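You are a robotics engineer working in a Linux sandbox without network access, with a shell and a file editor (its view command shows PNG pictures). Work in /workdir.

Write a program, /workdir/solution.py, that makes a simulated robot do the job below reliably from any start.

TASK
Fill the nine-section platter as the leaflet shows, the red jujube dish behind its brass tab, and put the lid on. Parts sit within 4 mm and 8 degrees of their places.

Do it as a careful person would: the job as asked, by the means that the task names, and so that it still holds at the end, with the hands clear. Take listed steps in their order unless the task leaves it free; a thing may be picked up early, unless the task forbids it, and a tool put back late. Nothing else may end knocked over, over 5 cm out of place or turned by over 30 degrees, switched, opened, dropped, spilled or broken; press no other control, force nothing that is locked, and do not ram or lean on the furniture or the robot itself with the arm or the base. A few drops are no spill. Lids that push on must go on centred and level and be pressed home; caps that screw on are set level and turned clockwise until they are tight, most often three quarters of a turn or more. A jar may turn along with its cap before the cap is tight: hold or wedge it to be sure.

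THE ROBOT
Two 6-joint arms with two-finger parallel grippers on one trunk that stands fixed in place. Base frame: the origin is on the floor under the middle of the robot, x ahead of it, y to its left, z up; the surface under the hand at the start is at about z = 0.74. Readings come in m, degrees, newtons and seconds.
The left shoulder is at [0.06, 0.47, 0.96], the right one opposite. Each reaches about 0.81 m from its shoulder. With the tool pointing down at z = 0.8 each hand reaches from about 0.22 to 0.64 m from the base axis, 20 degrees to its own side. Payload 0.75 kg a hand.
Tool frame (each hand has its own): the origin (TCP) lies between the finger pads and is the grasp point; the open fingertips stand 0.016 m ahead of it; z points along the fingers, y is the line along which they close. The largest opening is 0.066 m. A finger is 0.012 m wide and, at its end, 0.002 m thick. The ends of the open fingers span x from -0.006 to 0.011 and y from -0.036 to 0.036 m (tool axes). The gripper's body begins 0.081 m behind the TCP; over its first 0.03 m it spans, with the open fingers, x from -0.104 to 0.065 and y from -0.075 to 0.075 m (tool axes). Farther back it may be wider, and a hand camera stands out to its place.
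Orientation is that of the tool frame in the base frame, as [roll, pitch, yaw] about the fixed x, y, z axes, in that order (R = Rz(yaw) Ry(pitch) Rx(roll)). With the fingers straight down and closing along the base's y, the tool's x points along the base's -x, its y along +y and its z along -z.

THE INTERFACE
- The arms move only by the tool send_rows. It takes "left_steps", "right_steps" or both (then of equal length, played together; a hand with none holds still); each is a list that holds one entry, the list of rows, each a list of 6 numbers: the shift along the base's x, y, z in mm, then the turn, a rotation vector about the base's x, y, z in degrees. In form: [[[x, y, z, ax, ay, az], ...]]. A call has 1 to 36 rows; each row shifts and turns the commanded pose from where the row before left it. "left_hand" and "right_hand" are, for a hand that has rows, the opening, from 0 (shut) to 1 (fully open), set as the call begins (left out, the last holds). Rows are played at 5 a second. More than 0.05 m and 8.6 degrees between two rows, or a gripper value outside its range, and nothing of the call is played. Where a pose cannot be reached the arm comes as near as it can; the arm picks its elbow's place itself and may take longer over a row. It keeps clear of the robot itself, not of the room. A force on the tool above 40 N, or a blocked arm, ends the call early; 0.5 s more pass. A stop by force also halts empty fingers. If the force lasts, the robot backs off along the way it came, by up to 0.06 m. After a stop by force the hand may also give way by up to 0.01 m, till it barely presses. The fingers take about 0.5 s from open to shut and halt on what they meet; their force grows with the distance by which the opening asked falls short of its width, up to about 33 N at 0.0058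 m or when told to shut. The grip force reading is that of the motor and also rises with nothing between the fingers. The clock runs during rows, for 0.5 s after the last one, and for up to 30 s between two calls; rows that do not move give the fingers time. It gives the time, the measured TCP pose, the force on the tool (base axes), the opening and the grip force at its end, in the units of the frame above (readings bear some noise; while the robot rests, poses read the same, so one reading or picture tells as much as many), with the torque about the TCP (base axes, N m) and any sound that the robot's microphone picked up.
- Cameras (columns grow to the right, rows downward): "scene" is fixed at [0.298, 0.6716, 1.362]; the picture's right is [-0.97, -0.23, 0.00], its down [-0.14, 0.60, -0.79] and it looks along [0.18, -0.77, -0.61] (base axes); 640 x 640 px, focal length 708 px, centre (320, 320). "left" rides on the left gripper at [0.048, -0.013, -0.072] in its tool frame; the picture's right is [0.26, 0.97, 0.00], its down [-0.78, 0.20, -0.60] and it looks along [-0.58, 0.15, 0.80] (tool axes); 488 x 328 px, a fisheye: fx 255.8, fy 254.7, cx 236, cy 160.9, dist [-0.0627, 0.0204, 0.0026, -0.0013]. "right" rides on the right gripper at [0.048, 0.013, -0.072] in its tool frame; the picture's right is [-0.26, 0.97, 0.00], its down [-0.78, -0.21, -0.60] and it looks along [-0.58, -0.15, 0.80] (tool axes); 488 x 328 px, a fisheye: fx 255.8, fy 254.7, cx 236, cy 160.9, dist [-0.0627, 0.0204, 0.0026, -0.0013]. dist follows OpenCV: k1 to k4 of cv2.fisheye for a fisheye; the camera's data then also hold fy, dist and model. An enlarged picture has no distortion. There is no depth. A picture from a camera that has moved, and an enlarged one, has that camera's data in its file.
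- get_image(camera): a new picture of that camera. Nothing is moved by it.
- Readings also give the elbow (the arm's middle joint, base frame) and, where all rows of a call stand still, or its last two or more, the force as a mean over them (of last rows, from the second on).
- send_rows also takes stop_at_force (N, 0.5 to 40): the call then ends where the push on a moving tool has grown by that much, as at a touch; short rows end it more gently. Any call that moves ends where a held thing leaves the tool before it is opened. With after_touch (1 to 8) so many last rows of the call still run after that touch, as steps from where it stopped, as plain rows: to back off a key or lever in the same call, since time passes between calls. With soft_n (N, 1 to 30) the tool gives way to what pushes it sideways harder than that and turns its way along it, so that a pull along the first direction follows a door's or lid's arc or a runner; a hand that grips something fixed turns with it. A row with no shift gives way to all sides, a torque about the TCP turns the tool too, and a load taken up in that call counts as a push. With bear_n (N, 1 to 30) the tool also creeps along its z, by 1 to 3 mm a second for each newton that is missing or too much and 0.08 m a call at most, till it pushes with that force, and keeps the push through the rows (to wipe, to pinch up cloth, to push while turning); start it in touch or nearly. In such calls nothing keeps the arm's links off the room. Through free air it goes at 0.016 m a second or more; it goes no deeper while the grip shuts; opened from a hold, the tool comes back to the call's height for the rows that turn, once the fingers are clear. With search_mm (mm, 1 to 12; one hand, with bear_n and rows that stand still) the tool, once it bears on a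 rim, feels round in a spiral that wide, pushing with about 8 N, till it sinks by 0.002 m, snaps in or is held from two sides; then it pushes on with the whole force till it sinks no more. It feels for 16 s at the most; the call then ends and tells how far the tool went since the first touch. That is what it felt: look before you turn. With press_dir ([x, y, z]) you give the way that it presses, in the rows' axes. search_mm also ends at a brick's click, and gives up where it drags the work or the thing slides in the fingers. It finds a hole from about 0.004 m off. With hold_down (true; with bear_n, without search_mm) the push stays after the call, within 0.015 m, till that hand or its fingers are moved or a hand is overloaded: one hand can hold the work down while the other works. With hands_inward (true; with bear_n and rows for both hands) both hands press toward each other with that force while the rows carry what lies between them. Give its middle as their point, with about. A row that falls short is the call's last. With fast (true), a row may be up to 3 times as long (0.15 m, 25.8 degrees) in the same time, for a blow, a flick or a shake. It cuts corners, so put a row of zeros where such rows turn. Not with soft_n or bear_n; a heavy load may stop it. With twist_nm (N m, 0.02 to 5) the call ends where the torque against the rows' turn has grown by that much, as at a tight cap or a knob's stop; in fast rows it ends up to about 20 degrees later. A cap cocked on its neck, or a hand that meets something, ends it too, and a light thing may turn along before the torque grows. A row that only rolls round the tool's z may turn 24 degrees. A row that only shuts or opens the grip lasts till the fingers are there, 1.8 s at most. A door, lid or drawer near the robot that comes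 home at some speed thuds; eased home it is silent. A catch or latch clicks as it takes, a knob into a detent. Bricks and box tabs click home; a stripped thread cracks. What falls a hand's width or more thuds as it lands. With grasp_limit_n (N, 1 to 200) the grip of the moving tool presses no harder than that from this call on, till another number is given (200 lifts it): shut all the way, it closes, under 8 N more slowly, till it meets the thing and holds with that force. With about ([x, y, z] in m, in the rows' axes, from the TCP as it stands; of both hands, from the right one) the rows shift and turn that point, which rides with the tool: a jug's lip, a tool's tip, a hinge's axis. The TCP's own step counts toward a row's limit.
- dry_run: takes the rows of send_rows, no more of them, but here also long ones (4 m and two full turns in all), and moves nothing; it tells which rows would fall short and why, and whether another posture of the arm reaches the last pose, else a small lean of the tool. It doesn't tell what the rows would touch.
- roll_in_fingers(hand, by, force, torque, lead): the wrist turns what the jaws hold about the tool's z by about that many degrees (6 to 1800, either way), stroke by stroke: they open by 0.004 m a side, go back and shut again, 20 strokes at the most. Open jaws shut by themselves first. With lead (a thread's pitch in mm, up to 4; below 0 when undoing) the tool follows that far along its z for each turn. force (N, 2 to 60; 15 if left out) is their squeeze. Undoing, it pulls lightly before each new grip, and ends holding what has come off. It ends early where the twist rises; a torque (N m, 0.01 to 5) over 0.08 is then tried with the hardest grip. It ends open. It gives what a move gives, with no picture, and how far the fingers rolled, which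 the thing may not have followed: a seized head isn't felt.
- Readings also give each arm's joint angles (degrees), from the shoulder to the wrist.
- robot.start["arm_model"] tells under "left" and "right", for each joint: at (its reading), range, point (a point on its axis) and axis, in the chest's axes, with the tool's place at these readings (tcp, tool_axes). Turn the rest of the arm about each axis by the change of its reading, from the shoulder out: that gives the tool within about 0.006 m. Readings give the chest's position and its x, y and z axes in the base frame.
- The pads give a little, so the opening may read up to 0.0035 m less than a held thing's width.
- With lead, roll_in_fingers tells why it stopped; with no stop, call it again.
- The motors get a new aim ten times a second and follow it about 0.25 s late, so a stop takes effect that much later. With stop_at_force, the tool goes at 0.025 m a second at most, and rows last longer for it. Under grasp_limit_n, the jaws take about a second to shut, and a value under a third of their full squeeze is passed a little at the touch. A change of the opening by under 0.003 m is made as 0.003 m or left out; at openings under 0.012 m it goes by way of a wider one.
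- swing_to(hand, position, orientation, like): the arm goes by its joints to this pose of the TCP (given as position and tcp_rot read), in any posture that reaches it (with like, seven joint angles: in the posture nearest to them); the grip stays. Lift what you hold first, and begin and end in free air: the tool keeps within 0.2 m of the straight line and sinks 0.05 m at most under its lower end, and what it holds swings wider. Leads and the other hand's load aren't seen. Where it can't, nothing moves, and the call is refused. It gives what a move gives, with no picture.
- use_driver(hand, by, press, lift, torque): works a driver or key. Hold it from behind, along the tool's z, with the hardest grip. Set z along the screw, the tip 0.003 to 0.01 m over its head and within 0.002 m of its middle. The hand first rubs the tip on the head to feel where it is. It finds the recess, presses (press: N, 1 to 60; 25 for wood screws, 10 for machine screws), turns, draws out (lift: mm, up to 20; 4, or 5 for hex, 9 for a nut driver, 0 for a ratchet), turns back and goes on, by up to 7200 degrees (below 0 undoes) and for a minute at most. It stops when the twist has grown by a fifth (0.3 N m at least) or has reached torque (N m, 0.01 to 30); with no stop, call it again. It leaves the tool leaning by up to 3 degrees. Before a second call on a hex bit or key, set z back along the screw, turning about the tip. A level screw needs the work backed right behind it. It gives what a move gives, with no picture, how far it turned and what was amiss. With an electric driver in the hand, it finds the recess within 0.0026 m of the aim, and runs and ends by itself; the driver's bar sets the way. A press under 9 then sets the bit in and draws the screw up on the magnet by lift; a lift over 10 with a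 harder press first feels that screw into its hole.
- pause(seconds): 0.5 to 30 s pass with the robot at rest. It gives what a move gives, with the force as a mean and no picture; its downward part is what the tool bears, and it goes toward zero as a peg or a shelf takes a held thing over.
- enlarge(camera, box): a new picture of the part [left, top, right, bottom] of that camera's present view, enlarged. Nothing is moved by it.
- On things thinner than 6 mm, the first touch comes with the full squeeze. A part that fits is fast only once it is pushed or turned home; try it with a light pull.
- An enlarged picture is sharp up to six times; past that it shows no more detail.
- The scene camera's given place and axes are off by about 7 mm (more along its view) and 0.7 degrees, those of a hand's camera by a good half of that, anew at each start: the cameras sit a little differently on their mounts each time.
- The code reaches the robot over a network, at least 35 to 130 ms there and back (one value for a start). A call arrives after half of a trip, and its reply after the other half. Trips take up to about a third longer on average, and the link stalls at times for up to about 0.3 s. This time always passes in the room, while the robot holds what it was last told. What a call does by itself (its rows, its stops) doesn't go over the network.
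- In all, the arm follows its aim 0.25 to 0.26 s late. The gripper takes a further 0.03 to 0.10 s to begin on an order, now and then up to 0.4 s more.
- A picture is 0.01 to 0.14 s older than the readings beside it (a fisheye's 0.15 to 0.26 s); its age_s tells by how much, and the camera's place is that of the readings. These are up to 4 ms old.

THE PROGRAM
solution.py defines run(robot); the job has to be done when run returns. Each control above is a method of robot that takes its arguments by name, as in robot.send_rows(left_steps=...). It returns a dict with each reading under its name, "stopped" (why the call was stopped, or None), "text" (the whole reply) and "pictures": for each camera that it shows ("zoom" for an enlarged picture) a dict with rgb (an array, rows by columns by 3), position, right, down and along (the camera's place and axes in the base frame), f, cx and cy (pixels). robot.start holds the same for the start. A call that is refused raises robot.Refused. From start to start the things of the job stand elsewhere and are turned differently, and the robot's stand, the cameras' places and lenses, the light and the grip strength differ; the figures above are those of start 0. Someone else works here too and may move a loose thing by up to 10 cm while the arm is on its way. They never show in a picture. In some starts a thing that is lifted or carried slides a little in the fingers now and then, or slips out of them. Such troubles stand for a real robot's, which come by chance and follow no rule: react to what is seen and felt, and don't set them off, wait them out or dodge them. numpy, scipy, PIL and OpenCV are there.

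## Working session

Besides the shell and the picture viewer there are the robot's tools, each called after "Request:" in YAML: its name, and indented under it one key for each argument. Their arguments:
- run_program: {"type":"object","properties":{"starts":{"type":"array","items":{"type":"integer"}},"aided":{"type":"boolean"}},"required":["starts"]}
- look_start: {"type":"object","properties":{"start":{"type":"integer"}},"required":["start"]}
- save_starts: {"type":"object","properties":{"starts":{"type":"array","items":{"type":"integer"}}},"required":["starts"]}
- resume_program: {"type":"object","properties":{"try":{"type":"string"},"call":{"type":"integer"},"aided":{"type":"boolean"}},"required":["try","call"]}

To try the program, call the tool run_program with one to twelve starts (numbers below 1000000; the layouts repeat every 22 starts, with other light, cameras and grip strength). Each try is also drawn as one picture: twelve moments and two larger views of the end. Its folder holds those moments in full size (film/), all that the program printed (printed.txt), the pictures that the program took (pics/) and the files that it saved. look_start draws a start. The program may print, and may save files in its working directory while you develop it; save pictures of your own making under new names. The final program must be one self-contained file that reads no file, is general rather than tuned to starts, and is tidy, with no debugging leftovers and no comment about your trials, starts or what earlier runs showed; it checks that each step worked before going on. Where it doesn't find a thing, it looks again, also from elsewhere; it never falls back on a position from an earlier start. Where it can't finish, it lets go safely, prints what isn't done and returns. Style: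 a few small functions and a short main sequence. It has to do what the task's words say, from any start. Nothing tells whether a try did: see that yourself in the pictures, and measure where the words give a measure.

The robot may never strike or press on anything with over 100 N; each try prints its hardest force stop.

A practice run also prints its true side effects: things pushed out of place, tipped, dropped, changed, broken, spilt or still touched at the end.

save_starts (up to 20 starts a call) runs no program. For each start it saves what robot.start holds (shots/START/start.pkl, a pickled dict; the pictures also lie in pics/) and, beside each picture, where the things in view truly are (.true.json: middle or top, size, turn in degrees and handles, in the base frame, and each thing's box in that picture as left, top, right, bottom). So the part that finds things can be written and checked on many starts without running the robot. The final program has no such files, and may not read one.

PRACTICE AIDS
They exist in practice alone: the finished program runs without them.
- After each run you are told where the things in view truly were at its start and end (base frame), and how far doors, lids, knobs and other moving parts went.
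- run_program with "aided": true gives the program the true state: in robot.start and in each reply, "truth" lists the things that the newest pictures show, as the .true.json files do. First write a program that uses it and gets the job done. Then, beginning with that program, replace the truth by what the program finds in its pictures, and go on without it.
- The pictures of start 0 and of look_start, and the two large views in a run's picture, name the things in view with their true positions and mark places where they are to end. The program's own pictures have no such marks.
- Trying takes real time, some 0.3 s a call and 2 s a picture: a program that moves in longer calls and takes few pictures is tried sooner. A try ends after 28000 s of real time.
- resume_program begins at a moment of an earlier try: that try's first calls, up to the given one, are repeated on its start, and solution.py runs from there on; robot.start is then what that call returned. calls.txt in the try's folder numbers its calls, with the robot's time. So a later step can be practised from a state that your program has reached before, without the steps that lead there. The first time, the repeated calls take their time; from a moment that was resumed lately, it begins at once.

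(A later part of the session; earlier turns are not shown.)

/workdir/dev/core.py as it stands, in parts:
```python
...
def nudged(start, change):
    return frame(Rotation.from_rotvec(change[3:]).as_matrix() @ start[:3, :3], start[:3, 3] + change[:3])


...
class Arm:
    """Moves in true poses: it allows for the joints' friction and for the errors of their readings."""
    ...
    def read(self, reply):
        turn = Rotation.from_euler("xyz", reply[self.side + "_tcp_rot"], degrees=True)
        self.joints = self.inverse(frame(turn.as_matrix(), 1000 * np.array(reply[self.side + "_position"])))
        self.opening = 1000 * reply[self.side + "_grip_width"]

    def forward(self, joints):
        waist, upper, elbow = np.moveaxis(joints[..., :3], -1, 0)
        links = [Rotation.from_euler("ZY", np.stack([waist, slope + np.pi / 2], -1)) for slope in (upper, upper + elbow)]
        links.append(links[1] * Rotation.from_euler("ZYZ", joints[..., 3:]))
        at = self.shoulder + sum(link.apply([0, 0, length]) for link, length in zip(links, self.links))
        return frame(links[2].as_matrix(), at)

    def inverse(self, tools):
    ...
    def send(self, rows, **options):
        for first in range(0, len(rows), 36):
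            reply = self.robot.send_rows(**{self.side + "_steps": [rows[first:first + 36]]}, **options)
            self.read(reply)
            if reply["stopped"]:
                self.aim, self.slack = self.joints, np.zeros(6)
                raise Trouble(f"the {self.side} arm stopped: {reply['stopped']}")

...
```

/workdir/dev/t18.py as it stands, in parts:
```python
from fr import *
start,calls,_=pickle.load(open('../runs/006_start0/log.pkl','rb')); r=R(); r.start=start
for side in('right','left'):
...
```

```bash
cd /workdir; ls runs; ls runs/006_start0 | head; cat runs/006_start0/log.txt | grep -v "move" | cut -c1-230 | head -150
```

```text
003_start1
004_start1
005_start0
005_start2
005_start3
005_start4
005_start6
005_start7
006_start0
007_start1
007_start2
007_start3
calls.txt
film
film.png
log.pkl
log.txt
pics
printed.txt
solution.py
[7 p2] look right  |
[10 p3] look left plat:0.97/437 !lid:0.64/76 rice:0.98/41 juju:1.00/42 pine:0.98/56 !pump:0.68/25 plat:0.98/415 rice:1.00/30 | plat err[-6.6  2.6 -0. ]1
[13 p4] look right !lid:0.46/106 !lid:0.49/124 pump:1.00/57 pers:1.00/43 blac:0.95/40 gink:1.00/43 plat:1.00/269 !juju:1.00/66 | plat err[-7.6  1.3  0. ]0
[15 p5] look right swee:1.00/43 plat:0.99/160 !pine:1.00/27 | plat err[-5.7  2.3  0. ]0
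[18 p6] look left !ches:0.73/33 plat:0.99/240 rice:0.95/19 !pump:1.00/57 !pers:1.00/38 !blac:1.00/36 !gink:0.97/59 | plat err[-5.6  1.3 -0. ]0
[20 p7] look left ches:1.00/26 rice:1.00/49 !pers:1.00/29 !blac:0.97/66 !ches:1.00/45 |
[23 p8] look right plat:0.98/178 !juju:1.00/30 !pine:1.00/64 !swee:1.00/8 | plat err[-5.2  2.1 -0. ]0
[23 p8] SURVEY lid:1.00/115 plat[536.5 -42.5 739.9] lid[ 515.7 -424.6  740. ] rice[602.3 152.4 746.4] pine[ 533.5 -238.1  746.7] pers[ 438.8 -234.3  747.6] gink[431.  143.1 747.8] juju[520.1 164.1 744.6] ches[519.3 274.3 745.8] pu
[25 p9] look right plat:0.97/463 | plat err[-5.2  2.3 -0.1]0
[26 p9]   hand 0.65 w43.0 0.1
[32 p9]   hand 1 w66.0 0.1
[33 p10] look right plat:0.97/405 !pine:1.00/12 | plat err[-7.3  2.  -0. ]-0
[33 p10] SLID [360.  -42.5] [371.7 -41.7 740. ]
[33 p10] PLAN persimmon right at [ 438.3 -233.5  747.5] turn 90 lean 0 seat
[36 p11] look right lid:0.97/70 pine:1.00/76 pers:1.00/88 | pers err[-6.6  1.8  0.1]-0
[41 p12] look right lid:0.97/79 !pine:1.00/48 pers:1.00/115 | pers err[-6.8  2.1  0.2]0
[46 p13] look right lid:0.99/79 !pine:1.00/47 pers:0.99/114 | pers err[-6.9  2.2  0.2]0
[51 p13]   hand 0 w58.2 33.1
[53 p14] look right lid:0.98/65 !pine:1.00/51 pers:0.98/111 | pers err[-5.7  1.5  0. ]0
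[53 p14] PICKED persimmon grip [-0.6  1.4  0.   0.  -0.6  0.2]
[59 p15] look right plat:0.99/317 rice:0.98/43 !juju:1.00/13 pers:0.99/112 | plat err[-5.6  1.8  0.1]-0 pers err[-5.2  2.   0. ]-0
[64 p16] look right plat:0.99/312 rice:0.95/42 !juju:1.00/9 pers:0.99/112 | plat err[-5.6  1.8  0.1]-0 pers err[-4.9  1.7  0.4]1 TILT1
[69 p17] look right plat:0.98/304 rice:0.94/48 !juju:1.00/12 pers:0.98/112 | plat err[-5.5  1.8  0.1]-0 pers err[-5.   1.4 -0.1]0 TILT1
[74 p18] look right plat:0.96/298 rice:0.96/52 !juju:1.00/13 pers:0.98/112 | plat err[-5.6  1.8  0.1]-0 pers err[-5.   2.3 -0.4]1
[79 p19] look right plat:0.97/295 rice:0.88/52 !juju:1.00/13 pers:0.98/112 | plat err[-5.6  1.8  0.1]-0 pers err[-5.   1.4 -0.5]1 TILT1
[81 p20] look right plat:0.98/290 !rice:0.91/43 !juju:1.00/14 pers:0.97/99 | plat err[-5.7  2.   0.2]-0 pers err[-5.5  1.9  0.1]1 TILT1
[82 p20]   hand 1 w66.0 0.0
[84 p21] look right plat:0.98/337 rice:0.92/48 pers:1.00/101 juju:1.00/19 | plat err[-5.5  2.   0.2]-0 pers err[-5.4  2.  -0. ]1
[84 p21] PLACED persimmon [-0.1 -0.9  0.  -0.1  0.3  0.1]
[84 p21] PLAN pumpkin seed left at [425.  274.3 747.5] turn 90 lean 0 spot [235.  90.]
[88 p22] look left plat:0.99/160 gink:1.00/51 juju:1.00/46 ches:0.97/60 pump:1.00/94 | plat err[-5.7  2.   0.1]-0 pump err[-7.   2.7  0.4]0
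[91 p23] look left plat:0.99/151 gink:1.00/58 juju:1.00/51 ches:1.00/38 pump:1.00/117 | plat err[-5.9  2.1  0.1]-0 pump err[-7.1  2.4  0.3]0
[94 p23]   hand 0 w58.2 33.2
[96 p24] look left plat:0.98/122 gink:1.00/58 juju:1.00/46 ches:1.00/38 pump:0.98/110 | plat err[-6.1  1.9  0.1]0 pump err[-7.3  2.3 -0.2]1
[96 p24] PICKED pumpkin seed grip [ 0.9 -0.3 -0.6 -0.3 -0.1 -0.1]
[99 p25] look left plat:0.96/163 pump:0.95/110 | plat err[-5.7  1.9  0.2]0 pump err[-6.   1.   0.7]1
[101 p26] look left plat:0.98/167 pump:0.95/110 | plat err[-5.5  1.9  0.2]0 pump err[-6.3  1.3  0.2]0 TILT1
[102 p26]   hand 1 w66.0 0.1
[104 p27] look left plat:0.95/184 !pers:0.00/1 pump:0.99/112 | plat err[-5.3  1.9  0.2]0 pump err[-6.3  1.2  0. ]-0
[104 p27] PLACED pumpkin seed [-0.3  2.3  0.   0.3  0.1 -0.1]
[104 p27] PLAN pumpkin seed right at [234.7  92.3 740. ] turn -90 lean 10 seat
[108 p28] look right !gink:1.00/12 pump:0.96/100 | pump err[-6.3  1.8  0.4]-0
[112 p29] look right pump:0.97/117 | pump err[-6.4  2.1  0.7]-0
[117 p29]   hand 0 w58.2 33.2
[119 p30] look right pump:0.95/106 | pump err[-6.3  1.5  1.4]0
[119 p30] PICKED pumpkin seed grip [ 0.6  0.4  0.7 -0.1  0.3 -0.1]
[124 p31] look right plat:0.98/206 pers:1.00/84 pump:1.00/106 | plat err[-6.2  2.7  0.1]0 pump err[-6.   1.7 -1.2]0
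[127 p32] look right plat:0.95/193 pers:0.97/87 pump:1.00/106 | plat err[-6.5  2.8 -0. ]0 pump err[-6.2  2.7 -1. ]-0 TILT1
[132 p33] look right plat:0.97/178 pers:0.98/94 pump:1.00/89 | plat err[-6.7  3.  -0.1]0 pump err[-6.6  2.3 -0.5]0
[134 p34] look right plat:0.98/177 pers:1.00/100 pump:0.98/84 | plat err[-7.   3.2 -0.1]-0 pump err[-6.   2.8 -0.1]0 TILT1
[135 p34]   hand 1 w66.0 0.1
[137 p35] look right plat:0.98/285 pers:0.94/88 pump:1.00/87 | plat err[-6.9  3.2 -0.1]-0 pump err[-6.2  2.9 -0.8]0
[137 p35] PLACED pumpkin seed [ 0.8 -0.1 -0.2  0.1 -0.3 -0.5]
[137 p35] PLAN pine nut right at [ 532.9 -237.9  746.5] turn -90 lean 0 seat
[140 p36] look right pine:1.00/92 swee:1.00/56 | pine err[-4.9  2.  -0.7]-0
[145 p37] look right pine:1.00/111 swee:1.00/51 | pine err[-4.9  2.3 -0.8]-0
[150 p38] look right pine:1.00/114 swee:1.00/49 | pine err[-4.8  2.3 -0.9]-0
[155 p39] look right pine:0.99/109 swee:1.00/52 | pine err[-4.9  2.4 -0.9]-0
[160 p40] look right pine:1.00/114 swee:1.00/47 | pine err[-4.9  2.5 -0.9]-0
[162 p40]   hand 0 w58.2 32.9
[164 p41] look right swee:1.00/47 pine:1.00/107 | pine err[-3.9  2.2 -0.7]-0 TILT1
[164 p41] PICKED pine nut grip [0.5 1.1 0.2 0.1 0.1 0.1]
[170 p42] look right plat:0.97/206 pers:1.00/53 pump:1.00/84 pine:1.00/108 | plat err[-6.4  3.1 -0.1]-0 pine err[-5.5  2.6 -0. ]1
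[173 p43] look right plat:0.95/197 pers:1.00/55 pump:1.00/85 pine:1.00/108 | plat err[-6.6  3.2 -0.1]-0 pine err[-6.1  2.8  0.2]0 TILT1
[178 p44] look right plat:0.97/207 pers:1.00/50 pump:0.99/93 pine:1.00/108 | plat err[-6.5  3.2 -0.1]-0 pine err[-6.2  2.6 -0.1]-0 TILT1
[183 p45] look right plat:0.97/208 pers:1.00/51 pump:1.00/92 pine:0.99/107 | plat err[-6.5  3.4 -0.1]-0 pine err[-5.9  2.3  0.1]-0 TILT1
[188 p46] look right plat:0.96/205 pers:1.00/53 pump:1.00/98 pine:0.98/107 | plat err[-6.2  3.3 -0.1]0 pine err[-5.8  2.8  0.3]0
[193 p47] look right plat:0.98/209 !pers:1.00/52 pump:0.98/98 pine:1.00/108 | plat err[-6.2  3.4 -0.2]0 pine err[-5.7  2.8 -0.3]0 TILT1
[198 p48] look right plat:0.98/206 !pers:1.00/46 pump:0.97/101 pine:0.99/108 | plat err[-6.4  3.3 -0.2]0 pine err[-6.   2.9 -0.3]0
[203 p49] look right plat:0.99/209 !pers:1.00/45 pump:0.98/98 pine:0.98/108 | plat err[-6.5  3.3 -0.1]0 pine err[-5.7  2.6  0.3]0
[205 p50] look right plat:0.99/201 !pers:0.88/41 pump:0.98/100 pine:0.99/107 | plat err[-6.7  3.4 -0.1]0 pine err[-5.5  2.6  0.4]0 TILT1
[206 p50]   hand 1 w66.0 0.1
[208 p51] look right plat:0.99/287 pine:0.99/103 pers:1.00/55 pump:1.00/95 | plat err[-6.6  3.5 -0.1]0 pine err[-5.4  2.   0.9]0
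[208 p51] PLACED pine nut [ 0.5 -2.   1.6 -2.2 -1.1  0.2]
[208 p51] PLAN jujube left at [518.5 162.4 746.4] turn 90 lean 10 seat
[212 p52] look left !rice:1.00/58 !pers:0.89/9 gink:0.99/88 juju:1.00/100 | juju err[-6.3  1.6 -0.5]0
[217 p53] look left !rice:0.98/44 !pers:1.00/10 !gink:1.00/54 juju:1.00/119 | juju err[-6.4  1.5 -0.5]0
[222 p54] look left !rice:0.98/43 !pers:1.00/10 !gink:1.00/55 juju:1.00/119 | juju err[-6.4  1.5 -0.4]0
[227 p55] look left !rice:0.97/38 !pers:1.00/10 !gink:1.00/55 juju:1.00/117 | juju err[-6.4  1.5 -0.4]0
[229 p56] look left !rice:0.98/41 !pers:1.00/10 !gink:1.00/54 juju:1.00/119 | juju err[-6.3  1.5 -0.3]0
[233 p56]   hand 0 w58.2 32.9
[235 p57] look left !rice:1.00/37 !gink:1.00/54 juju:0.98/108 | juju err[-6.4  1.4  0.7]0 TILT1
[235 p57] PICKED jujube grip [ 0.9 -0.1 -0.5 -0.2 -0.3  0.3]
[241 p58] look left plat:0.94/281 !pine:0.00/1 !pers:0.97/32 !pump:1.00/13 juju:0.97/109 | plat err[-6.2  2.5 -0. ]0 juju err[-5.2  2.   0.2]0
[246 p59] look left plat:0.95/281 !pine:1.00/18 !pers:0.93/15 pump:1.00/25 juju:0.98/109 | plat err[-6.2  2.   0. ]0 juju err[-5.6  1.9 -0.1]0 TILT1
[251 p60] look left plat:0.93/271 pine:1.00/29 !pump:1.00/28 juju:0.99/109 | plat err[-6.   1.7  0.1]0 juju err[-5.4  1.4 -0.1]1
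[253 p61] look left plat:0.94/251 pine:1.00/61 !pump:1.00/28 juju:0.99/109 | plat err[-6.1  1.9  0.3]0 juju err[-5.8  1.8  0.5]-0 TILT1
[254 p61]   hand 1 w66.0 0.1
[256 p62] look left plat:0.96/311 pine:1.00/64 !pers:0.95/21 juju:0.98/112 pump:1.00/32 | plat err[-5.7  1.7  0.3]0 juju err[-7.5  3.2  3.4]-0
[256 p62] PLACED jujube [-2.5  2.   3.3  1.   0.1 -0.1]
[256 p62] PLAN jujube right at [307.5 -42.3 752.4] turn -90 lean 10 seat
[260 p63] look right plat:0.96/239 pine:0.99/82 !pers:1.00/28 gink:1.00/24 juju:0.98/99 !pump:0.98/49 | plat err[-6.1  2.5  0.2]-0 juju err[-7.4  1.4  2.9]-0
[264 p64] look right plat:0.95/197 pine:1.00/102 !pers:1.00/10 gink:1.00/28 juju:0.92/102 !pump:1.00/39 | plat err[-5.9  2.6  0.3]-0 juju err[-7.4  1.   2.5]-0
[269 p64]   hand 0 w58.2 32.4
[271 p65] look right plat:0.95/150 pine:1.00/97 !pers:1.00/16 gink:1.00/23 !pump:1.00/44 juju:1.00/106 | plat err[-4.6  2.4  0.4]0 juju err[-4.8  1.9  0.6]0
[271 p65] PICKED jujube grip [ 0.6  0.3  3.5 -1.4  0.6 -0.1]
[275 p66] look right plat:0.97/149 pine:1.00/77 !pers:1.00/34 gink:1.00/20 pump:1.00/48 juju:1.00/105 | plat err[-4.9  2.4  0.4]0 juju err[-4.9  2.1  0.1]0 TILT1
[278 p67] look right plat:0.93/154 pine:1.00/91 !pers:1.00/22 gink:1.00/21 !pump:1.00/45 juju:1.00/105 | plat err[-5.1  2.4  0.4]0 juju err[-4.5  2.5  0.7]-0 TILT1
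[283 p68] look right plat:0.94/162 pine:1.00/98 !pers:1.00/9 gink:1.00/23 !pump:0.97/39 juju:1.00/106 | plat err[-5.2  2.5  0.4]0 juju err[-5.1  1.6  0.7]1 TILT1
[288 p69] look right plat:0.95/169 pine:1.00/101 !pers:1.00/12 gink:1.00/23 !pump:0.57/42 juju:1.00/89 | plat err[-5.3  2.3  0.5]0 juju err[-5.5  1.8  0.6]0 TILT1
[293 p70] look right plat:0.95/162 pine:1.00/102 !pers:1.00/10 gink:1.00/23 !pump:0.58/43 juju:1.00/89 | plat err[-5.3  2.5  0.5]0 juju err[-5.6  1.8  0.3]0
[298 p71] look right plat:0.93/163 pine:1.00/98 !pers:1.00/11 gink:1.00/23 !pump:0.77/30 juju:1.00/106 | plat err[-5.4  2.4  0.5]0 juju err[-5.5  1.9  0.5]0 TILT1
[300 p72] look right plat:0.94/173 pine:0.99/101 !pers:0.39/23 gink:1.00/23 !pump:0.81/21 juju:0.98/88 | plat err[-5.5  2.2  0.5]0 juju err[-5.3  2.7  0.7]-0 TILT1
[301 p72]   hand 1 w66.0 0.0
[303 p73] look right plat:0.97/244 pine:1.00/85 !pers:1.00/21 gink:1.00/24 juju:0.99/102 !pump:1.00/43 | plat err[-5.5  2.2  0.6]0 juju err[-5.2  3.2 -0.2]-0
[303 p73] PLACED jujube [-0.3  1.7 -0.6  0.9 -0.4 -0.5]
[303 p73] PLAN chestnut left at [517.8 272.2 746.8] turn 90 lean 0 seat
[307 p74] look left plat:0.99/74 rice:0.98/49 !gink:1.00/19 ches:0.98/95 blac:1.00/73 | plat err[-5.6  2.2  0.6]0 ches err[-7.2  2.  -0.6]0
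[312 p75] look left plat:0.96/73 rice:0.94/52 !gink:1.00/25 ches:0.99/116 blac:1.00/45 | plat err[-5.7  2.3  0.6]0 ches err[-7.3  1.9 -0.5]0
[317 p75]   hand 0 w58.2 32.8
[319 p76] look left rice:0.95/41 !gink:1.00/16 blac:0.98/52 ches:0.98/112 | ches err[-8.4  1.9 -0.7]0 TILT1
[319 p76] PICKED chestnut grip [1.1 2.  1.9 0.4 0.6 0.1]
[325 p77] look left plat:0.98/264 pine:1.00/22 pers:0.96/57 !juju:1.00/10 !pump:0.96/26 ches:1.00/112 | plat err[-5.7  2.1  0.6]0 ches err[-6.   2.2  0.6]1 TILT1
[330 p78] look left plat:0.99/246 pine:1.00/22 pers:0.98/53 !juju:1.00/9 !pump:0.92/24 ches:0.99/112 | plat err[-5.7  2.   0.7]0 ches err[-5.9  1.9  1. ]0 TILT1
[334 p79] look left plat:0.99/247 pine:1.00/24 pers:0.96/54 !juju:1.00/13 !pump:1.00/24 ches:1.00/112 | plat err[-5.6  2.   0.7]0 ches err[-6.3  2.1  0.3]0 TILT1
[339 p80] look left plat:0.96/247 pine:1.00/28 !pers:1.00/32 !juju:1.00/27 !pump:0.93/14 ches:0.99/112 | plat err[-5.6  1.9  0.7]0 ches err[-5.5  1.5  1.1]0 TILT1
[344 p81] look left plat:0.94/253 pine:1.00/30 !pers:1.00/25 juju:1.00/33 !pump:0.00/1 ches:1.00/112 | plat err[-5.7  1.9  0.7]0 ches err[-6.2  1.4  0.7]0 TILT1
[349 p82] look left plat:0.94/264 pine:1.00/31 !pers:1.00/23 juju:1.00/35 !pump:0.00/1 ches:1.00/112 | plat err[-5.7  1.9  0.7]0 ches err[-5.4  2.   0.6]1
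[354 p83] look left plat:0.95/253 pine:1.00/31 !pers:1.00/21 juju:1.00/34 ches:1.00/112 | plat err[-5.7  1.8  0.7]0 ches err[-5.5  1.7  0. ]1 TILT1
[356 p84] look left plat:0.95/252 pine:1.00/31 !pers:1.00/10 juju:1.00/63 ches:0.99/112 | plat err[-5.9  1.8  0.7]0 ches err[-6.2  1.7  0.8]0 TILT1
[357 p84]   hand 1 w66.0 0.1
[359 p85] look left plat:0.93/301 pine:0.94/34 !pers:1.00/33 juju:1.00/67 ches:0.99/105 !pump:1.00/11 | plat err[-5.7  1.9  0.7]0 ches err[-6.6  1.7  0.6]0
[359 p85] PLACED chestnut [-0.2  0.4  0.  -0.5 -0.1  0.1]
[359 p85] PLAN sweet potato right at [ 628.  -240.3  745.8] turn -90 lean 30 seat
[363 p86] look right swee:0.99/107 | swee err[-4.7  2.2 -1. ]-0
[368 p87] look right swee:0.99/118 | swee err[-5.2  2.2 -1.1]-0
[373 p88] look right swee:0.99/120 | swee err[-5.3  2.1 -1.2]0
[378 p88]   hand 0 w58.2 33.0
[380 p89] look right swee:1.00/98 | swee err[-5.7  1.9 -1.9]-0 TILT1
[380 p89] PICKED sweet potato grip [ 0.4  1.2  2.1 -0.9  0.  -0.2]
[386 p90] look right plat:0.97/88 !pine:0.00/1 pers:1.00/45 gink:1.00/64 !juju:0.93/30 ches:1.00/65 !pump:1.00/32 swee:1.00/98 | plat err[-6.2  1.5  0.6]-1 swee err[-6.3  2.   0.9]0 TILT1
[391 p91] look right plat:0.96/99 !pine:1.00/14 pers:1.00/43 gink:1.00/61 !juju:1.00/30 ches:1.00/60 pump:0.97/37 swee:1.00/99 | plat err[-6.2  1.5  0.7]-1 swee err[-6.   1.4  1.2]-0 TILT1
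[395 p92] look right plat:0.93/90 !pine:1.00/14 pers:1.00/42 gink:1.00/59 !juju:1.00/33 ches:1.00/63 pump:0.97/37 swee:1.00/99 | plat err[-6.4  1.2  0.7]-1 swee err[-6.3  1.4  0.5]-0 TILT1
[400 p93] look right plat:0.96/67 !pine:0.73/15 !pers:1.00/30 !gink:1.00/31 !juju:0.96/23 ches:1.00/86 pump:0.97/34 swee:1.00/80 | plat err[-6.6  1.   0.7]-1 swee err[-5.7  1.7  0.4]0 TILT1
[405 p94] look right plat:0.97/69 !pine:0.80/15 !pers:1.00/31 gink:1.00/38 !juju:0.83/23 ches:1.00/82 pump:1.00/37 swee:1.00/99 | plat err[-6.4  1.1  0.7]-0 swee err[-6.1  0.9  0.6]0 TILT1
[410 p95] look right plat:0.97/68 !pine:0.75/8 pers:1.00/38 gink:1.00/37 !juju:0.86/22 ches:1.00/81 !pump:1.00/34 swee:1.00/99 | plat err[-6.2  1.1  0.7]-0 swee err[-5.9  0.9  0.9]0 TILT1
[415 p96] look right plat:0.97/69 !pine:0.82/11 pers:0.97/36 gink:1.00/34 !juju:0.96/23 ches:1.00/84 !pump:0.97/34 swee:1.00/99 | plat err[-6.2  0.9  0.8]-0 swee err[-5.9  0.8  1.3]0 TILT1
[420 p97] look right plat:0.99/91 !pine:0.42/19 !pers:1.00/15 !gink:1.00/19 !juju:0.91/22 ches:1.00/99 !pump:0.97/32 swee:1.00/74 | plat err[-6.2  1.   0.8]-0 swee err[-6.9  0.6  0.8]0
[425 p98] look right plat:0.96/74 !pers:1.00/23 !gink:1.00/26 !juju:0.86/21 ches:0.99/89 !pump:0.96/26 swee:1.00/78 | plat err[-6.3  0.9  0.8]-0 swee err[-7.1  0.9  1.1]0 TILT1
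[430 p99] look right plat:0.97/77 !pers:1.00/22 !gink:1.00/24 !juju:0.91/23 ches:1.00/88 !pump:1.00/24 swee:1.00/76 | plat err[-6.3  0.9  0.8]-0 swee err[-6.2  0.5  1.4]-0 TILT1
[435 p100] look right plat:1.00/78 !pine:0.50/16 !pers:1.00/17 !gink:1.00/24 !juju:0.81/32 ches:0.99/92 !pump:1.00/30 swee:1.00/75 | plat err[-6.4  0.9  0.8]-0 swee err[-6.3  0.7  0.9]1 TILT1
[437 p101] look right plat:1.00/85 !pers:0.00/1 !juju:0.93/14 ches:0.98/96 !pump:1.00/19 swee:1.00/76 | plat err[-6.3  1.   0.8]0 swee err[-7.2  1.2  1. ]0 TILT1
[438 p101]   hand 1 w66.0 0.1
[440 p102] look right plat:0.97/103 !pine:0.77/13 !pers:1.00/33 !gink:1.00/30 !juju:0.96/24 ches:1.00/86 !pump:1.00/35 swee:0.90/98 | plat err[-5.9  1.1  0.9]0 swee err[-6.7  1.5  1.8]-2
[440 p102] PLACED sweet potato [-1.3 -0.1  1.4 -2.6 -0.6 -2.5]
[440 p102] PLAN ginkgo left at [431.5 142.4 747.5] turn -90 lean 10 seat
[444 p103] look left plat:0.97/118 !rice:0.96/28 pers:1.00/31 gink:1.00/97 !pump:0.00/1 | plat err[-5.9  1.1  0.9]-0 gink err[-6.4  1.5  0.5]0
[447 p104] look left plat:0.93/111 pers:1.00/35 gink:0.99/121 !pump:1.00/10 !swee:0.00/1 | plat err[-5.9  0.8  0.9]0 gink err[-6.6  1.5  0.5]0
[450 p104]   hand 0 w58.2 32.7
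[452 p105] look left plat:0.93/94 pers:1.00/26 !pump:0.00/1 gink:1.00/117 | plat err[-6.1  0.6  0.9]0 gink err[-7.1  1.4  0.6]1 TILT1
```

View /workdir/start0/pics/000_scene.png

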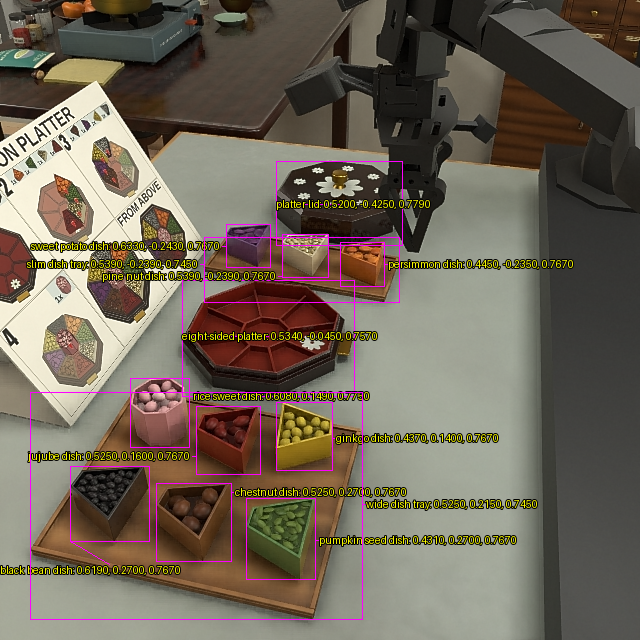

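```bash
cd /workdir; grep -B3 "hand 1" runs/006_start0/log.txt | grep move | cut -c1-120; echo; grep -B1 "hand 0 " runs/006_start0/log.txt | grep move | cut -c1-120; echo; sed -n '/PLAN ginkgo/,$p' runs/006_start0/log.txt | grep -E "PLAN|PICKED|PLACED|EXC|Trouble" | cut -c1-150; cat dev/common.py dev/t17.py
```

```text
[29 p9]   move right miss [-1.  -0.7  0.6 -0.4 -0.3  0.1] F [ 1.2  1.3 -1.7] w43.0
[30 p9]   move right miss [11.8  2.   7.4  0.5 -1.3 -0.9] F [7.1 3.7 0.1] w42.8
[31 p9]   move right miss [-9.2  3.3 -5.3 -0.3  1.3  0.6] F [-0.7 -0.2 -2.3] w43.0
[80 p19]   move right miss [-0.2 -0.1  0.6  0.1 -0.2  0.1] F [ 0.  -0.9  4.8] w58.2
[100 p25]   move left miss [-0.3  2.6  1.5 -0.3 -0.1  0. ] F [ 1.2 -2.1  7.4] w58.2
[133 p33]   move right miss [ 1.5  0.1  2.9  0.4 -0.3 -0.1] F [0.  1.1 0.7] w58.2
[204 p49]   move right miss [ 0.3 -0.2  1.7  0.1  0.1 -0. ] F [0.6 0.9 6.2] w58.2
[252 p60]   move left miss [-0.6 -0.1  1.4 -0.1 -0.2 -0.2] F [0.7 0.4 0.2] w58.2
[299 p71]   move right miss [-0.4  0.7  1.9  0.1 -0.2 -0.1] F [0.9 0.  1. ] w58.2
[355 p83]   move left miss [ 0.6  0.4  3.3 -0.2 -0.  -0.2] F [-0.7  2.7 -0.1] w58.2
[436 p100]   move right miss [ 2.1  2.3  7.9  0.3 -0.6  0.3] F [-5.1 -7.4 10.4] w58.2
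[492 p113]   move left miss [ 0.   1.3  3.8 -0.1 -0.5 -0.2] F [ 0.2 -0.2 -0.4] w58.2
[526 p122]   move left miss [ 1.4 -1.6  1.6 -0.2 -0.1 -0.1] F [-0.9 -0.6 10.3] w50.4
[574 p133]   move right miss [-0.5 -0.1  1.2  0.1 -0.  -0.1] F [-4.1 -4.4  0.9] w58.2

[50 p13]   move right miss [-1.   0.3 -0.1 -0.2  0.2  0.2] F [ 0.7 -1.1 -1. ] w66.0
[93 p23]   move left miss [ 0.   0.5 -0.3  0.2  0.2 -0.1] F [-1.4  0.5 -1. ] w66.0
[116 p29]   move right miss [-0.1 -0.1  0.3  0.  -0.1 -0. ] F [-0.2 -1.1 -2. ] w66.0
[161 p40]   move right miss [-0.4 -1.  -0.3 -0.  -0.2  0. ] F [0.7 0.8 0.7] w66.0
[232 p56]   move left miss [ 0.3  0.5 -0.8  0.1  0.5  0.1] F [-1.1  0.9  0.2] w66.0
[268 p64]   move right miss [-1.3  1.5  1.1  0.1  0.1  0.2] F [ 0.   1.7 -0.4] w66.0
[316 p75]   move left miss [ 1.7 -1.8  1.9 -0.5 -0.2  0.1] F [ 2.5 -0.7 -1.4] w66.0
[377 p88]   move right miss [ 0.9  0.2  1.   0.3 -0.1 -0.3] F [ 7.9  2.  -2. ] w66.0
[449 p104]   move left miss [ 0.8 -0.5  0.1  0.4 -0.1 -0.1] F [-2.9  3.2  0.6] w66.0
[519 p120]   move left miss [-0.2 -1.  -0.4  0.2 -0.1 -0.2] F [-5.   2.1  0.1] w66.0
[541 p126]   move right miss [-1.5 -3.7 -3.6 -0.8  0.2  0.1] F [0.4 1.7 1.2] w66.0
[596 p138]   move left miss [ 0.  -1.   1.3 -0.1 -0.1  0.1] F [-1.5  0.5 -1.2] w65.6

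[440 p102] PLAN ginkgo left at [431.5 142.4 747.5] turn -90 lean 10 seat
[452 p105] PICKED ginkgo grip [-1.1 -1.2 -0.1  0.5 -0.6  0.1]
[496 p115] PLACED ginkgo [-0.4 -0.6  0.  -0.   0.6 -0. ]
[496 p115] PLAN black bean left at [611.7 272.2 746.4] turn 180 lean 10 spot [235.  90.]
[522 p121] PICKED black bean grip [-0.9  1.  -0.   0.2 -0.  -0.2]
[530 p124] PLACED black bean [ 1.6 -0.5  0.6 -0.2 -0.  -0. ]
[530 p124] PLAN black bean right at [236.6  89.5 740.6] turn 90 lean 10 seat
[544 p127] PICKED black bean grip [-0.4 -4.4 -3.5 -1.   0.4  0.4]
[578 p135] PLACED black bean [-1.1 -0.1 -0.1  0.1 -0.1  0. ]
[578 p135] PLAN rice sweet left at [601.7 149.5 745.4] turn -45 lean 17 seat
[599 p139] PICKED rice sweet grip [ 0.5 -1.9  1.5 -0.2 -0.1  0.2]
[640 p147] EXC Traceback (most recent call last):
    raise Trouble(f"the {thing.name} is not where it was")
<run_path>.Trouble: the platter is not where it was
import pickle, json, numpy as np, cv2
def S(i): return pickle.load(open(f'/workdir/shots/{i}/start.pkl','rb'))
def truth(i):
    t={}
    for j in (i,i%22,i%22+22):
        try:
            for c in ('scene','left','right'):
                for x in json.load(open(f'/workdir/shots/{j}/pics/000_{c}.true.json'))['things']: t.setdefault(x['name'],x)
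        except FileNotFoundError: pass
    return t
def loadpic(path):
    p=json.load(open(path[:-4]+'.json'))
    for k in ('position','right','down','along','dist'):
        if k in p: p[k]=np.array(p[k])
    p['rgb']=cv2.imread(path)[...,::-1].copy()
    return p
def proj(p,X):
    R=np.stack([p['right'],p['down'],p['along']],1)
    c=(np.asarray(X,float)-p['position'])@R
    if 'dist' in p:
        r=np.hypot(c[...,0],c[...,1]); th=np.arctan2(r,c[...,2]); k=p['dist']
        d=th*(1+th**2*(k[0]+th**2*(k[1]+th**2*(k[2]+th**2*k[3]))))/np.maximum(r,1e-9)
        return np.stack([p['cx']+p['f']*d*c[...,0],p['cy']+p['fy']*d*c[...,1]],-1)
    return np.stack([p['cx']+p['f']*c[...,0]/c[...,2],p['cy']+p['f']*c[...,1]/c[...,2]],-1)
def topview(p,z=0.74,x=(0.0,0.95),y=(-0.65,0.55),res=0.003):
    xs=np.arange(x[1],x[0],-res); ys=np.arange(y[1],y[0],-res)
    X=np.stack(np.broadcast_arrays(xs[:,None],ys[None,:],z),-1)
    uv=proj(p,X).astype(np.float32)
    return cv2.remap(p['rgb'],uv[...,0],uv[...,1],cv2.INTER_LINEAR)
def grid(ims,n):
    h=max(i.shape[0] for i in ims); w=max(i.shape[1] for i in ims)
    ims=[cv2.copyMakeBorder(i,0,h-i.shape[0],0,w-i.shape[1],0) for i in ims]
    while len(ims)%n: ims.append(np.zeros_like(ims[0]))
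    return np.vstack([np.hstack(ims[i:i+n]) for i in range(0,len(ims),n)])
def save(name,im): cv2.imwrite('/workdir/dev/'+name,np.ascontiguousarray(im[...,::-1]))
def undist(p,f=247.1,c=243.5,n=488):
    """fisheye picture -> pinhole picture like an enlarged one"""
    if 'dist' not in p: return p
    u,v=np.meshgrid(np.arange(n),np.arange(n)); d=np.stack([(u-c)/f,(v-c)/f,np.ones_like(u,float)],-1)
    R=np.stack([p['right'],p['down'],p['along']],1)
    uv=(proj(p,p['position']+d@R.T)-0.5).astype(np.float32)
    q={k:p[k] for k in('position','right','down','along')}; q.update(f=f,cx=c+.5,cy=c+.5,rgb=cv2.remap(p['rgb'],uv[...,0],uv[...,1],cv2.INTER_CUBIC))
    return q
def toolpose(r,h):
    from scipy.spatial.transform import Rotation as Rot
    T=np.eye(4); T[:3,:3]=Rot.from_euler('xyz',r[h+'_tcp_rot'],degrees=True).as_matrix(); T[:3,3]=r[h+'_position']; return T
from common import S,truth,pickle
import eng,time
from core import *
np.set_printoptions(precision=1,suppress=True,linewidth=170)
class R:
    def __init__(s,i): s.start=S(i)
    def enlarge(s,**k): return {'pictures':{'zoom':s.p}}
for i in (0,3):
    log,mv,tr=pickle.load(open(f'../runs/005_start{i}/log.pkl','rb')); rb=R(i); sc=Scene(rb); A={a.side:a for a in sc.arms}
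    for t,h,p,r,_ in sorted(log,key=lambda l:(l[0]!='cal1.0',l[0]!='survey',l[1]=='left')):
        if h=='scene' or t in('cal0.0','cal0.5'): continue
        a=A[h]; a.read(r); rb.p=p; t0=time.time()
        if t=='cal1.0': a.picture(); continue
        v,seen=sc.look(a); t1=time.time()
        for sh in (PLATTER,LID,RICE,WEDGE):
            if any(x.shape is sh and x.pose is None for x in sc.things): sc.discover(a,v,sh)
        sc.name_wedges()
        print(h,t,[x.name[:4] for x in seen],len(sc.known()),np.degrees(a.offsets),round(t1-t0,1),round(time.time()-t1,1))
    P=eng.true_poses([x for x in truth(i).values() if 'leaf' not in x['name']])
    for x in sc.known():
        k=next(k for k in P if k.startswith(x.name+' d') or k=={'platter':'eight-sided platter','lid':'platter lid'}.get(x.name)); T=P[k].copy(); T[:3,3]*=1000
        print(x.name,difference(x.pose,T)*np.repeat([1,57.3],3))
    sc.platter.pose[0,3]=360
    for n in STEPS+('lid',):
        x=sc.named(n)
        if x.pose is None: continue
        t0=time.time(); a,g,tg,inp=plan(sc,x); print(n,a.side,np.degrees(np.arcsin(-g[2,0])).round(),inp,tg[:3,3],round(time.time()-t0,1)); x.pose=sc.platter.pose@sc.seats(x)[0]
```

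```bash
cd /workdir; sed -n '/PLAN pine nut/,/PLACED pine/p' runs/006_start0/log.txt | grep -E "move|hand" | cut -c1-110; python - <<'E'
import pickle
s,c,sh=pickle.load(open('/workdir/runs/006_start0/log.pkl','rb'))
print(c[50][2]['text']); print(c[-1][2]['clock'] if 'clock' in c[-1][2] else c[-2][2]['clock']); print(c[50][2].keys())
E
```

```text
[138 p35]   move right miss [ 0.5 -0.3  2.7  1.8 -0.7  0.3] F [0.5 0.5 1.2] w66.0
[139 p35]   move right miss [-0.9  2.5  0.  -0.1  0.2  0.1] F [-4.7 -1.5 -0.2] w66.0
[141 p36]   move right miss [-1.  -0.7 -0.8 -0.2  0.2 -0.1] F [ 0.2 -0.3  1.6] w66.0
[142 p36]   move right miss [ 1.8  0.7  0.2  0.4 -0.3 -0.2] F [-2.3 -1.8  0. ] w66.0
[143 p36]   move right miss [-2.  -1.1 -1.7 -0.3  0.4  0.2] F [ 2.8  1.  -1.3] w66.0
[144 p36]   move right miss [ 2.4  2.   1.8  0.2 -0.7 -0.1] F [ 0.6  0.3 -2.1] w66.0
[146 p37]   move right miss [-2.9 -1.5 -2.  -0.2  0.7 -0.2] F [ 3.1  0.8 -1.6] w66.0
[147 p37]   move right miss [ 1.8  1.4  1.6  0.2 -0.4  0. ] F [-0.7 -0.1 -1.6] w66.0
[148 p37]   move right miss [-0.9  0.1  0.2 -0.1  0.1  0.3] F [ 3.9  1.8 -0.5] w66.0
[149 p37]   move right miss [ 1.6 -0.5 -0.5  0.   0.1  0. ] F [-4.5 -1.2  0.9] w66.0
[151 p38]   move right miss [-1.1 -1.3 -4.5 -0.2  0.1  0. ] F [ 4.9  2.1 -0.6] w66.0
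[152 p38]   move right miss [-0.8 -0.2  1.  -0.1  0.2 -0. ] F [ 1.8  0.2 -1.4] w66.0
[153 p38]   move right miss [-0.8  1.1 -0.3  0.3 -0.1 -0.1] F [-4.1 -1.5 -0.8] w66.0
[154 p38]   move right miss [ 2.2 -0.5  2.9  0.2 -0.3 -0.1] F [-4.3 -2.6  1. ] w66.0
[156 p39]   move right miss [-1.4  0.  -3.3 -0.2 -0.1  0.1] F [-2.3 -1.6  0.2] w66.0
[157 p39]   move right miss [ 0.8  1.6  3.2  0.1  0.1 -0.1] F [-0.7 -0.3 -1.2] w66.0
[158 p39]   move right miss [-0.5 -2.7 -2.8 -0.1  0.1 -0.1] F [ 5.5  2.1 -1.8] w66.0
[159 p39]   move right miss [ 0.3  2.1  2.7  0.2 -0.1  0. ] F [ 0.6 -0.3 -0.5] w66.0
[161 p40]   move right miss [-0.4 -1.  -0.3 -0.  -0.2  0. ] F [0.7 0.8 0.7] w66.0
[162 p40]   hand 0 w58.2 32.9
[163 p40]   move right miss [-1.2 -1.  -5.5 -0.4  0.4  0.1] F [ 0.3  0.1 -2.6] w58.2
[165 p41]   move right miss [0.8 4.3 7.7 0.1 0.  0.1] F [1.2 0.5 1.4] w58.2
[166 p41]   move right miss [ 1.9 -2.  -0.9 -0.  -0.1  0.1] F [0.5 0.1 0.5] w58.2
[167 p41]   move right miss [-2.   0.9 -1.   0.   0.1  0.3] F [-0.7 -1.9 -0.1] w58.2
[168 p41]   move right miss [ 1.5  0.1  1.1 -0.  -0.1 -0.6] F [-0.1 -1.1 -1.6] w58.2
[169 p41]   move right miss [-1.7 -0.1 -1.6  0.1  0.2 -0.2] F [ 2.8  2.9 -1.9] w58.2
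[171 p42]   move right miss [ 0.7 -1.  -1.3 -0.   0.1 -0. ] F [ 0.5  1.6 -2.3] w58.2
[172 p42]   move right miss [ 0.3 -0.3 -0.7 -0.  -0.   0.2] F [-0.6  0.6 -2.3] w58.2
[174 p43]   move right miss [ 1.4  1.   4.5  0.1 -0.3  0. ] F [-0.8  1.3 -0.6] w58.2
[175 p43]   move right miss [ 0.1  1.1 -1.4  0.1  0.1 -0. ] F [0.6 0.7 0.5] w58.2
[176 p43]   move right miss [-0.3 -2.  -2.3 -0.4  0.2 -0. ] F [ 1.4  4.  -2.8] w58.2
[177 p43]   move right miss [-0.4  0.5 -0.7 -0.1  0.   0.1] F [ 0.6 -0.6 -2.3] w58.2
[179 p44]   move right miss [-0.3  0.7 -0.2  0.2  0.   0. ] F [-2.  -2.3 -1.1] w58.2
[180 p44]   move right miss [ 0.9  0.1  0.1 -0.1 -0.1  0.1] F [-2.  -2.4 -0.3] w58.2
[181 p44]   move right miss [ 0.3 -0.6 -0.7 -0.1 -0.1  0.1] F [ 1.   3.2 -1.3] w58.2
[182 p44]   move right miss [-1.1 -0.1  0.6  0.   0.3 -0.1] F [-0.7  0.7 -3.3] w58.2
[184 p45]   move right miss [ 3.4  0.4  0.9  0.5 -0.2  0. ] F [-1.3 -1.3 -1.1] w58.2
[185 p45]   move right miss [-1.6 -1.6 -0.2 -0.6  0.1  0.1] F [-0.4 -0.3  0. ] w58.2
[186 p45]   move right miss [-0.2  1.5  0.6  0.4  0.3 -0.6] F [-1.9 -0.9 -0.2] w58.2
[187 p45]   move right miss [-0.4 -2.3 -1.6 -0.4 -0.1  0.2] F [-0.5 -0.1  0. ] w58.2
[189 p46]   move right miss [ 1.9  1.1  2.7  0.3 -0.1 -0.2] F [-1.5 -2.7 -0.4] w58.2
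[190 p46]   move right miss [-0.6  0.1 -0.1  0.  -0.1  0.4] F [ 0.8  0.7 -0.2] w58.2
[191 p46]   move right miss [-0.   0.9  0.3 -0.1 -0.1  0.2] F [-3.4 -2.1 -1.2] w58.2
[192 p46]   move right miss [-0.6 -1.4 -2.6  0.1  0.3 -0.2] F [ 2.8  3.6 -1.5] w58.2
[194 p47]   move right miss [ 2.1  2.6  3.2  0.4 -0.5  0. ] F [-1.2 -2.2  0.3] w58.2
[195 p47]   move right miss [-0.3 -0.5 -0.   0.2  0.1 -0.4] F [3.6 3.8 1.3] w58.2
[196 p47]   move right miss [ 0.4 -0.5  0.5 -0.2  0.2  0.1] F [-1.  -3.1  0.3] w58.2
[197 p47]   move right miss [ 0.4 -1.  -0.9 -0.1 -0.3 -0.1] F [ 3.3  4.6 -2.6] w58.2
[199 p48]   move right miss [ 0.5 -0.5  1.  -0.3  0.1  0.1] F [-0.7 -3.2 -1.5] w58.2
[200 p48]   move right miss [-0.8  1.6 -0.1  0.2  0.2  0. ] F [0.8 1.8 0.4] w58.2
[201 p48]   move right miss [-0.1 -0.6 -1.4  0.2  0.1 -0.1] F [ 1.9  4.9 -1.9] w58.2
[202 p48]   move right miss [ 0.6 -0.3  1.1 -0.4 -0.2  0.3] F [ 0.2 -0.1 -3.2] w58.2
[204 p49]   move right miss [ 0.3 -0.2  1.7  0.1  0.1 -0. ] F [0.6 0.9 6.2] w58.2
[206 p50]   hand 1 w66.0 0.1
[207 p50]   move right miss [ 2.3  0.3 -2.6 -0.2  0.1 -0.2] F [-0.2 -1.1 -2.3] w66.0
clock: 124.2
left_position: [0.309, 0.398, 0.969]
left_tcp_rot: [179.6, 2.4, 158.4]
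left_force: [0.3, 0.0, 0.5]
left_mean force: [0.28, -0.16, -0.13]
left_ft_torque: [0.0, -0.02, 0.01]
left_grip_width: 0.066
left_grasp_force: 0.1
left_joint angles: [16.2, -17.5, 0.0, 126.0, -0.2, 69.1, -5.4]
left_elbow: [0.028, 0.4791, 1.264]
right_position: [0.4424, -0.2371, 0.7906]
right_tcp_rot: [178.9, 0.1, 95.5]
right_force: [2.0, 1.3, 0.0]
right_mean force: [1.6, 0.69, -0.02]
right_ft_torque: [-0.02, -0.05, 0.01]
right_grip_width: 0.0582
right_grasp_force: 33.1
right_joint angles: [31.6, 32.7, 0.0, 96.6, -0.7, 49.7, 116.5]
right_elbow: [0.241, -0.3591, 1.1801]
right joints allow a turn about the tool's z of: [50.0, -290.0]
chest position: [0.0001, 0.0002, 0.96]
chest axes: [[1.0, 0.0, 0.0], [0.0, 1.0, 0.0], [0.0, 0.0, 1.0]]
1001.4
dict_keys(['stopped', 'text', 'clock', 'left_position', 'left_tcp_rot', 'left_force', 'left_mean force', 'left_ft_torque', 'left_grip_width', 'left_grasp_force', 'left_joint angles', 'left_elbow', 'right_position', 'right_tcp_rot', 'right_force', 'right_mean force', 'right_ft_torque', 'right_grip_width', 'right_grasp_force', 'right_joint angles', 'right_elbow', "right joints allow a turn about the tool's z of", 'chest position', 'chest axes', 'truth', 'pictures'])
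```

```bash
cd /workdir/dev; cat > t21.py <<'E'
from core import *
import pickle
from scipy.optimize import minimize
np.set_printoptions(precision=2,suppress=True,linewidth=170)
s,C,sh=pickle.load(open('../runs/006_start0/log.pkl','rb'))
class R: start=s
D={}
for side in ('left','right'):
    a=Arm(R,side); T=a.forward(a.joints); seq=[]
    for k,kw,o in C:
        if k!='send_rows' or side+'_steps' not in kw: continue
        rows=np.array(kw[side+'_steps'][0],float); Ts=[]
        for r in rows: T=nudged(T,r*np.repeat([1,np.pi/180],3)); Ts.append(T)
        a.read(o); seq.append((np.degrees(a.inverse(np.array(Ts))),np.degrees(a.joints),side+'_hand' in kw,abs(o[side+'_force'][2])>4))
    D[side]=seq
def sim(j,band,band2,g,out=False):
    E=[]
    for side,seq in D.items():
        q=seq[0][0][0,j]; b=0; last=seq[0][1]; 
        for aims,meas,hand,contact in seq:
            reach=306*np.cos(np.radians(meas[1]))+280*np.cos(np.radians(meas[1]+meas[2]))
            h=band+band2*(reach-300)/300
            for x in aims[:,j]: q=np.clip(q,x-h,x+h)
            e=meas[j]-q-b; big=abs(meas-last)[:3].max()>4; last=meas
            b+=e*(1 if big or hand else g)
            if not(big or hand or contact): E.append(e)
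    return np.array(E) if out else np.sqrt(np.mean(np.square(E)))
print(a.links)
for j,(b,b2) in enumerate([(.15,0),(.71,.49),(.4,0),(.17,0),(.26,0),(.09,0)]):
    r=minimize(lambda p:sim(j,*p),[b,b2+.01,.6],method='Nelder-Mead'); print(j,'now',round(sim(j,b,b2,1),3),'best',r.x,round(r.fun,3),'g=1',minimize(lambda p:sim(j,*p,1),[b,b2+.01],method='Nelder-Mead').x)
E
python t21.py
```

```text
[305.89 299.95 199.71]
0 now 0.115 best [0.1  0.03 0.57] 0.1 g=1 [0.09 0.03]
1 now 0.301 best [0.9  0.64 0.7 ] 0.187 g=1 [0.91 0.63]
2 now 0.48 best [ 0.51 -0.32  0.59] 0.414 g=1 [ 0.48 -0.31]
3 now 0.241 best [ 0.33 -0.31  0.22] 0.19 g=1 [ 0.25 -0.21]
4 now 0.403 best [ 0.4  -0.33  0.35] 0.317 g=1 [ 0.36 -0.32]
5 now 0.256 best [0.01 0.2  0.43] 0.239 g=1 [0.01 0.14]
```

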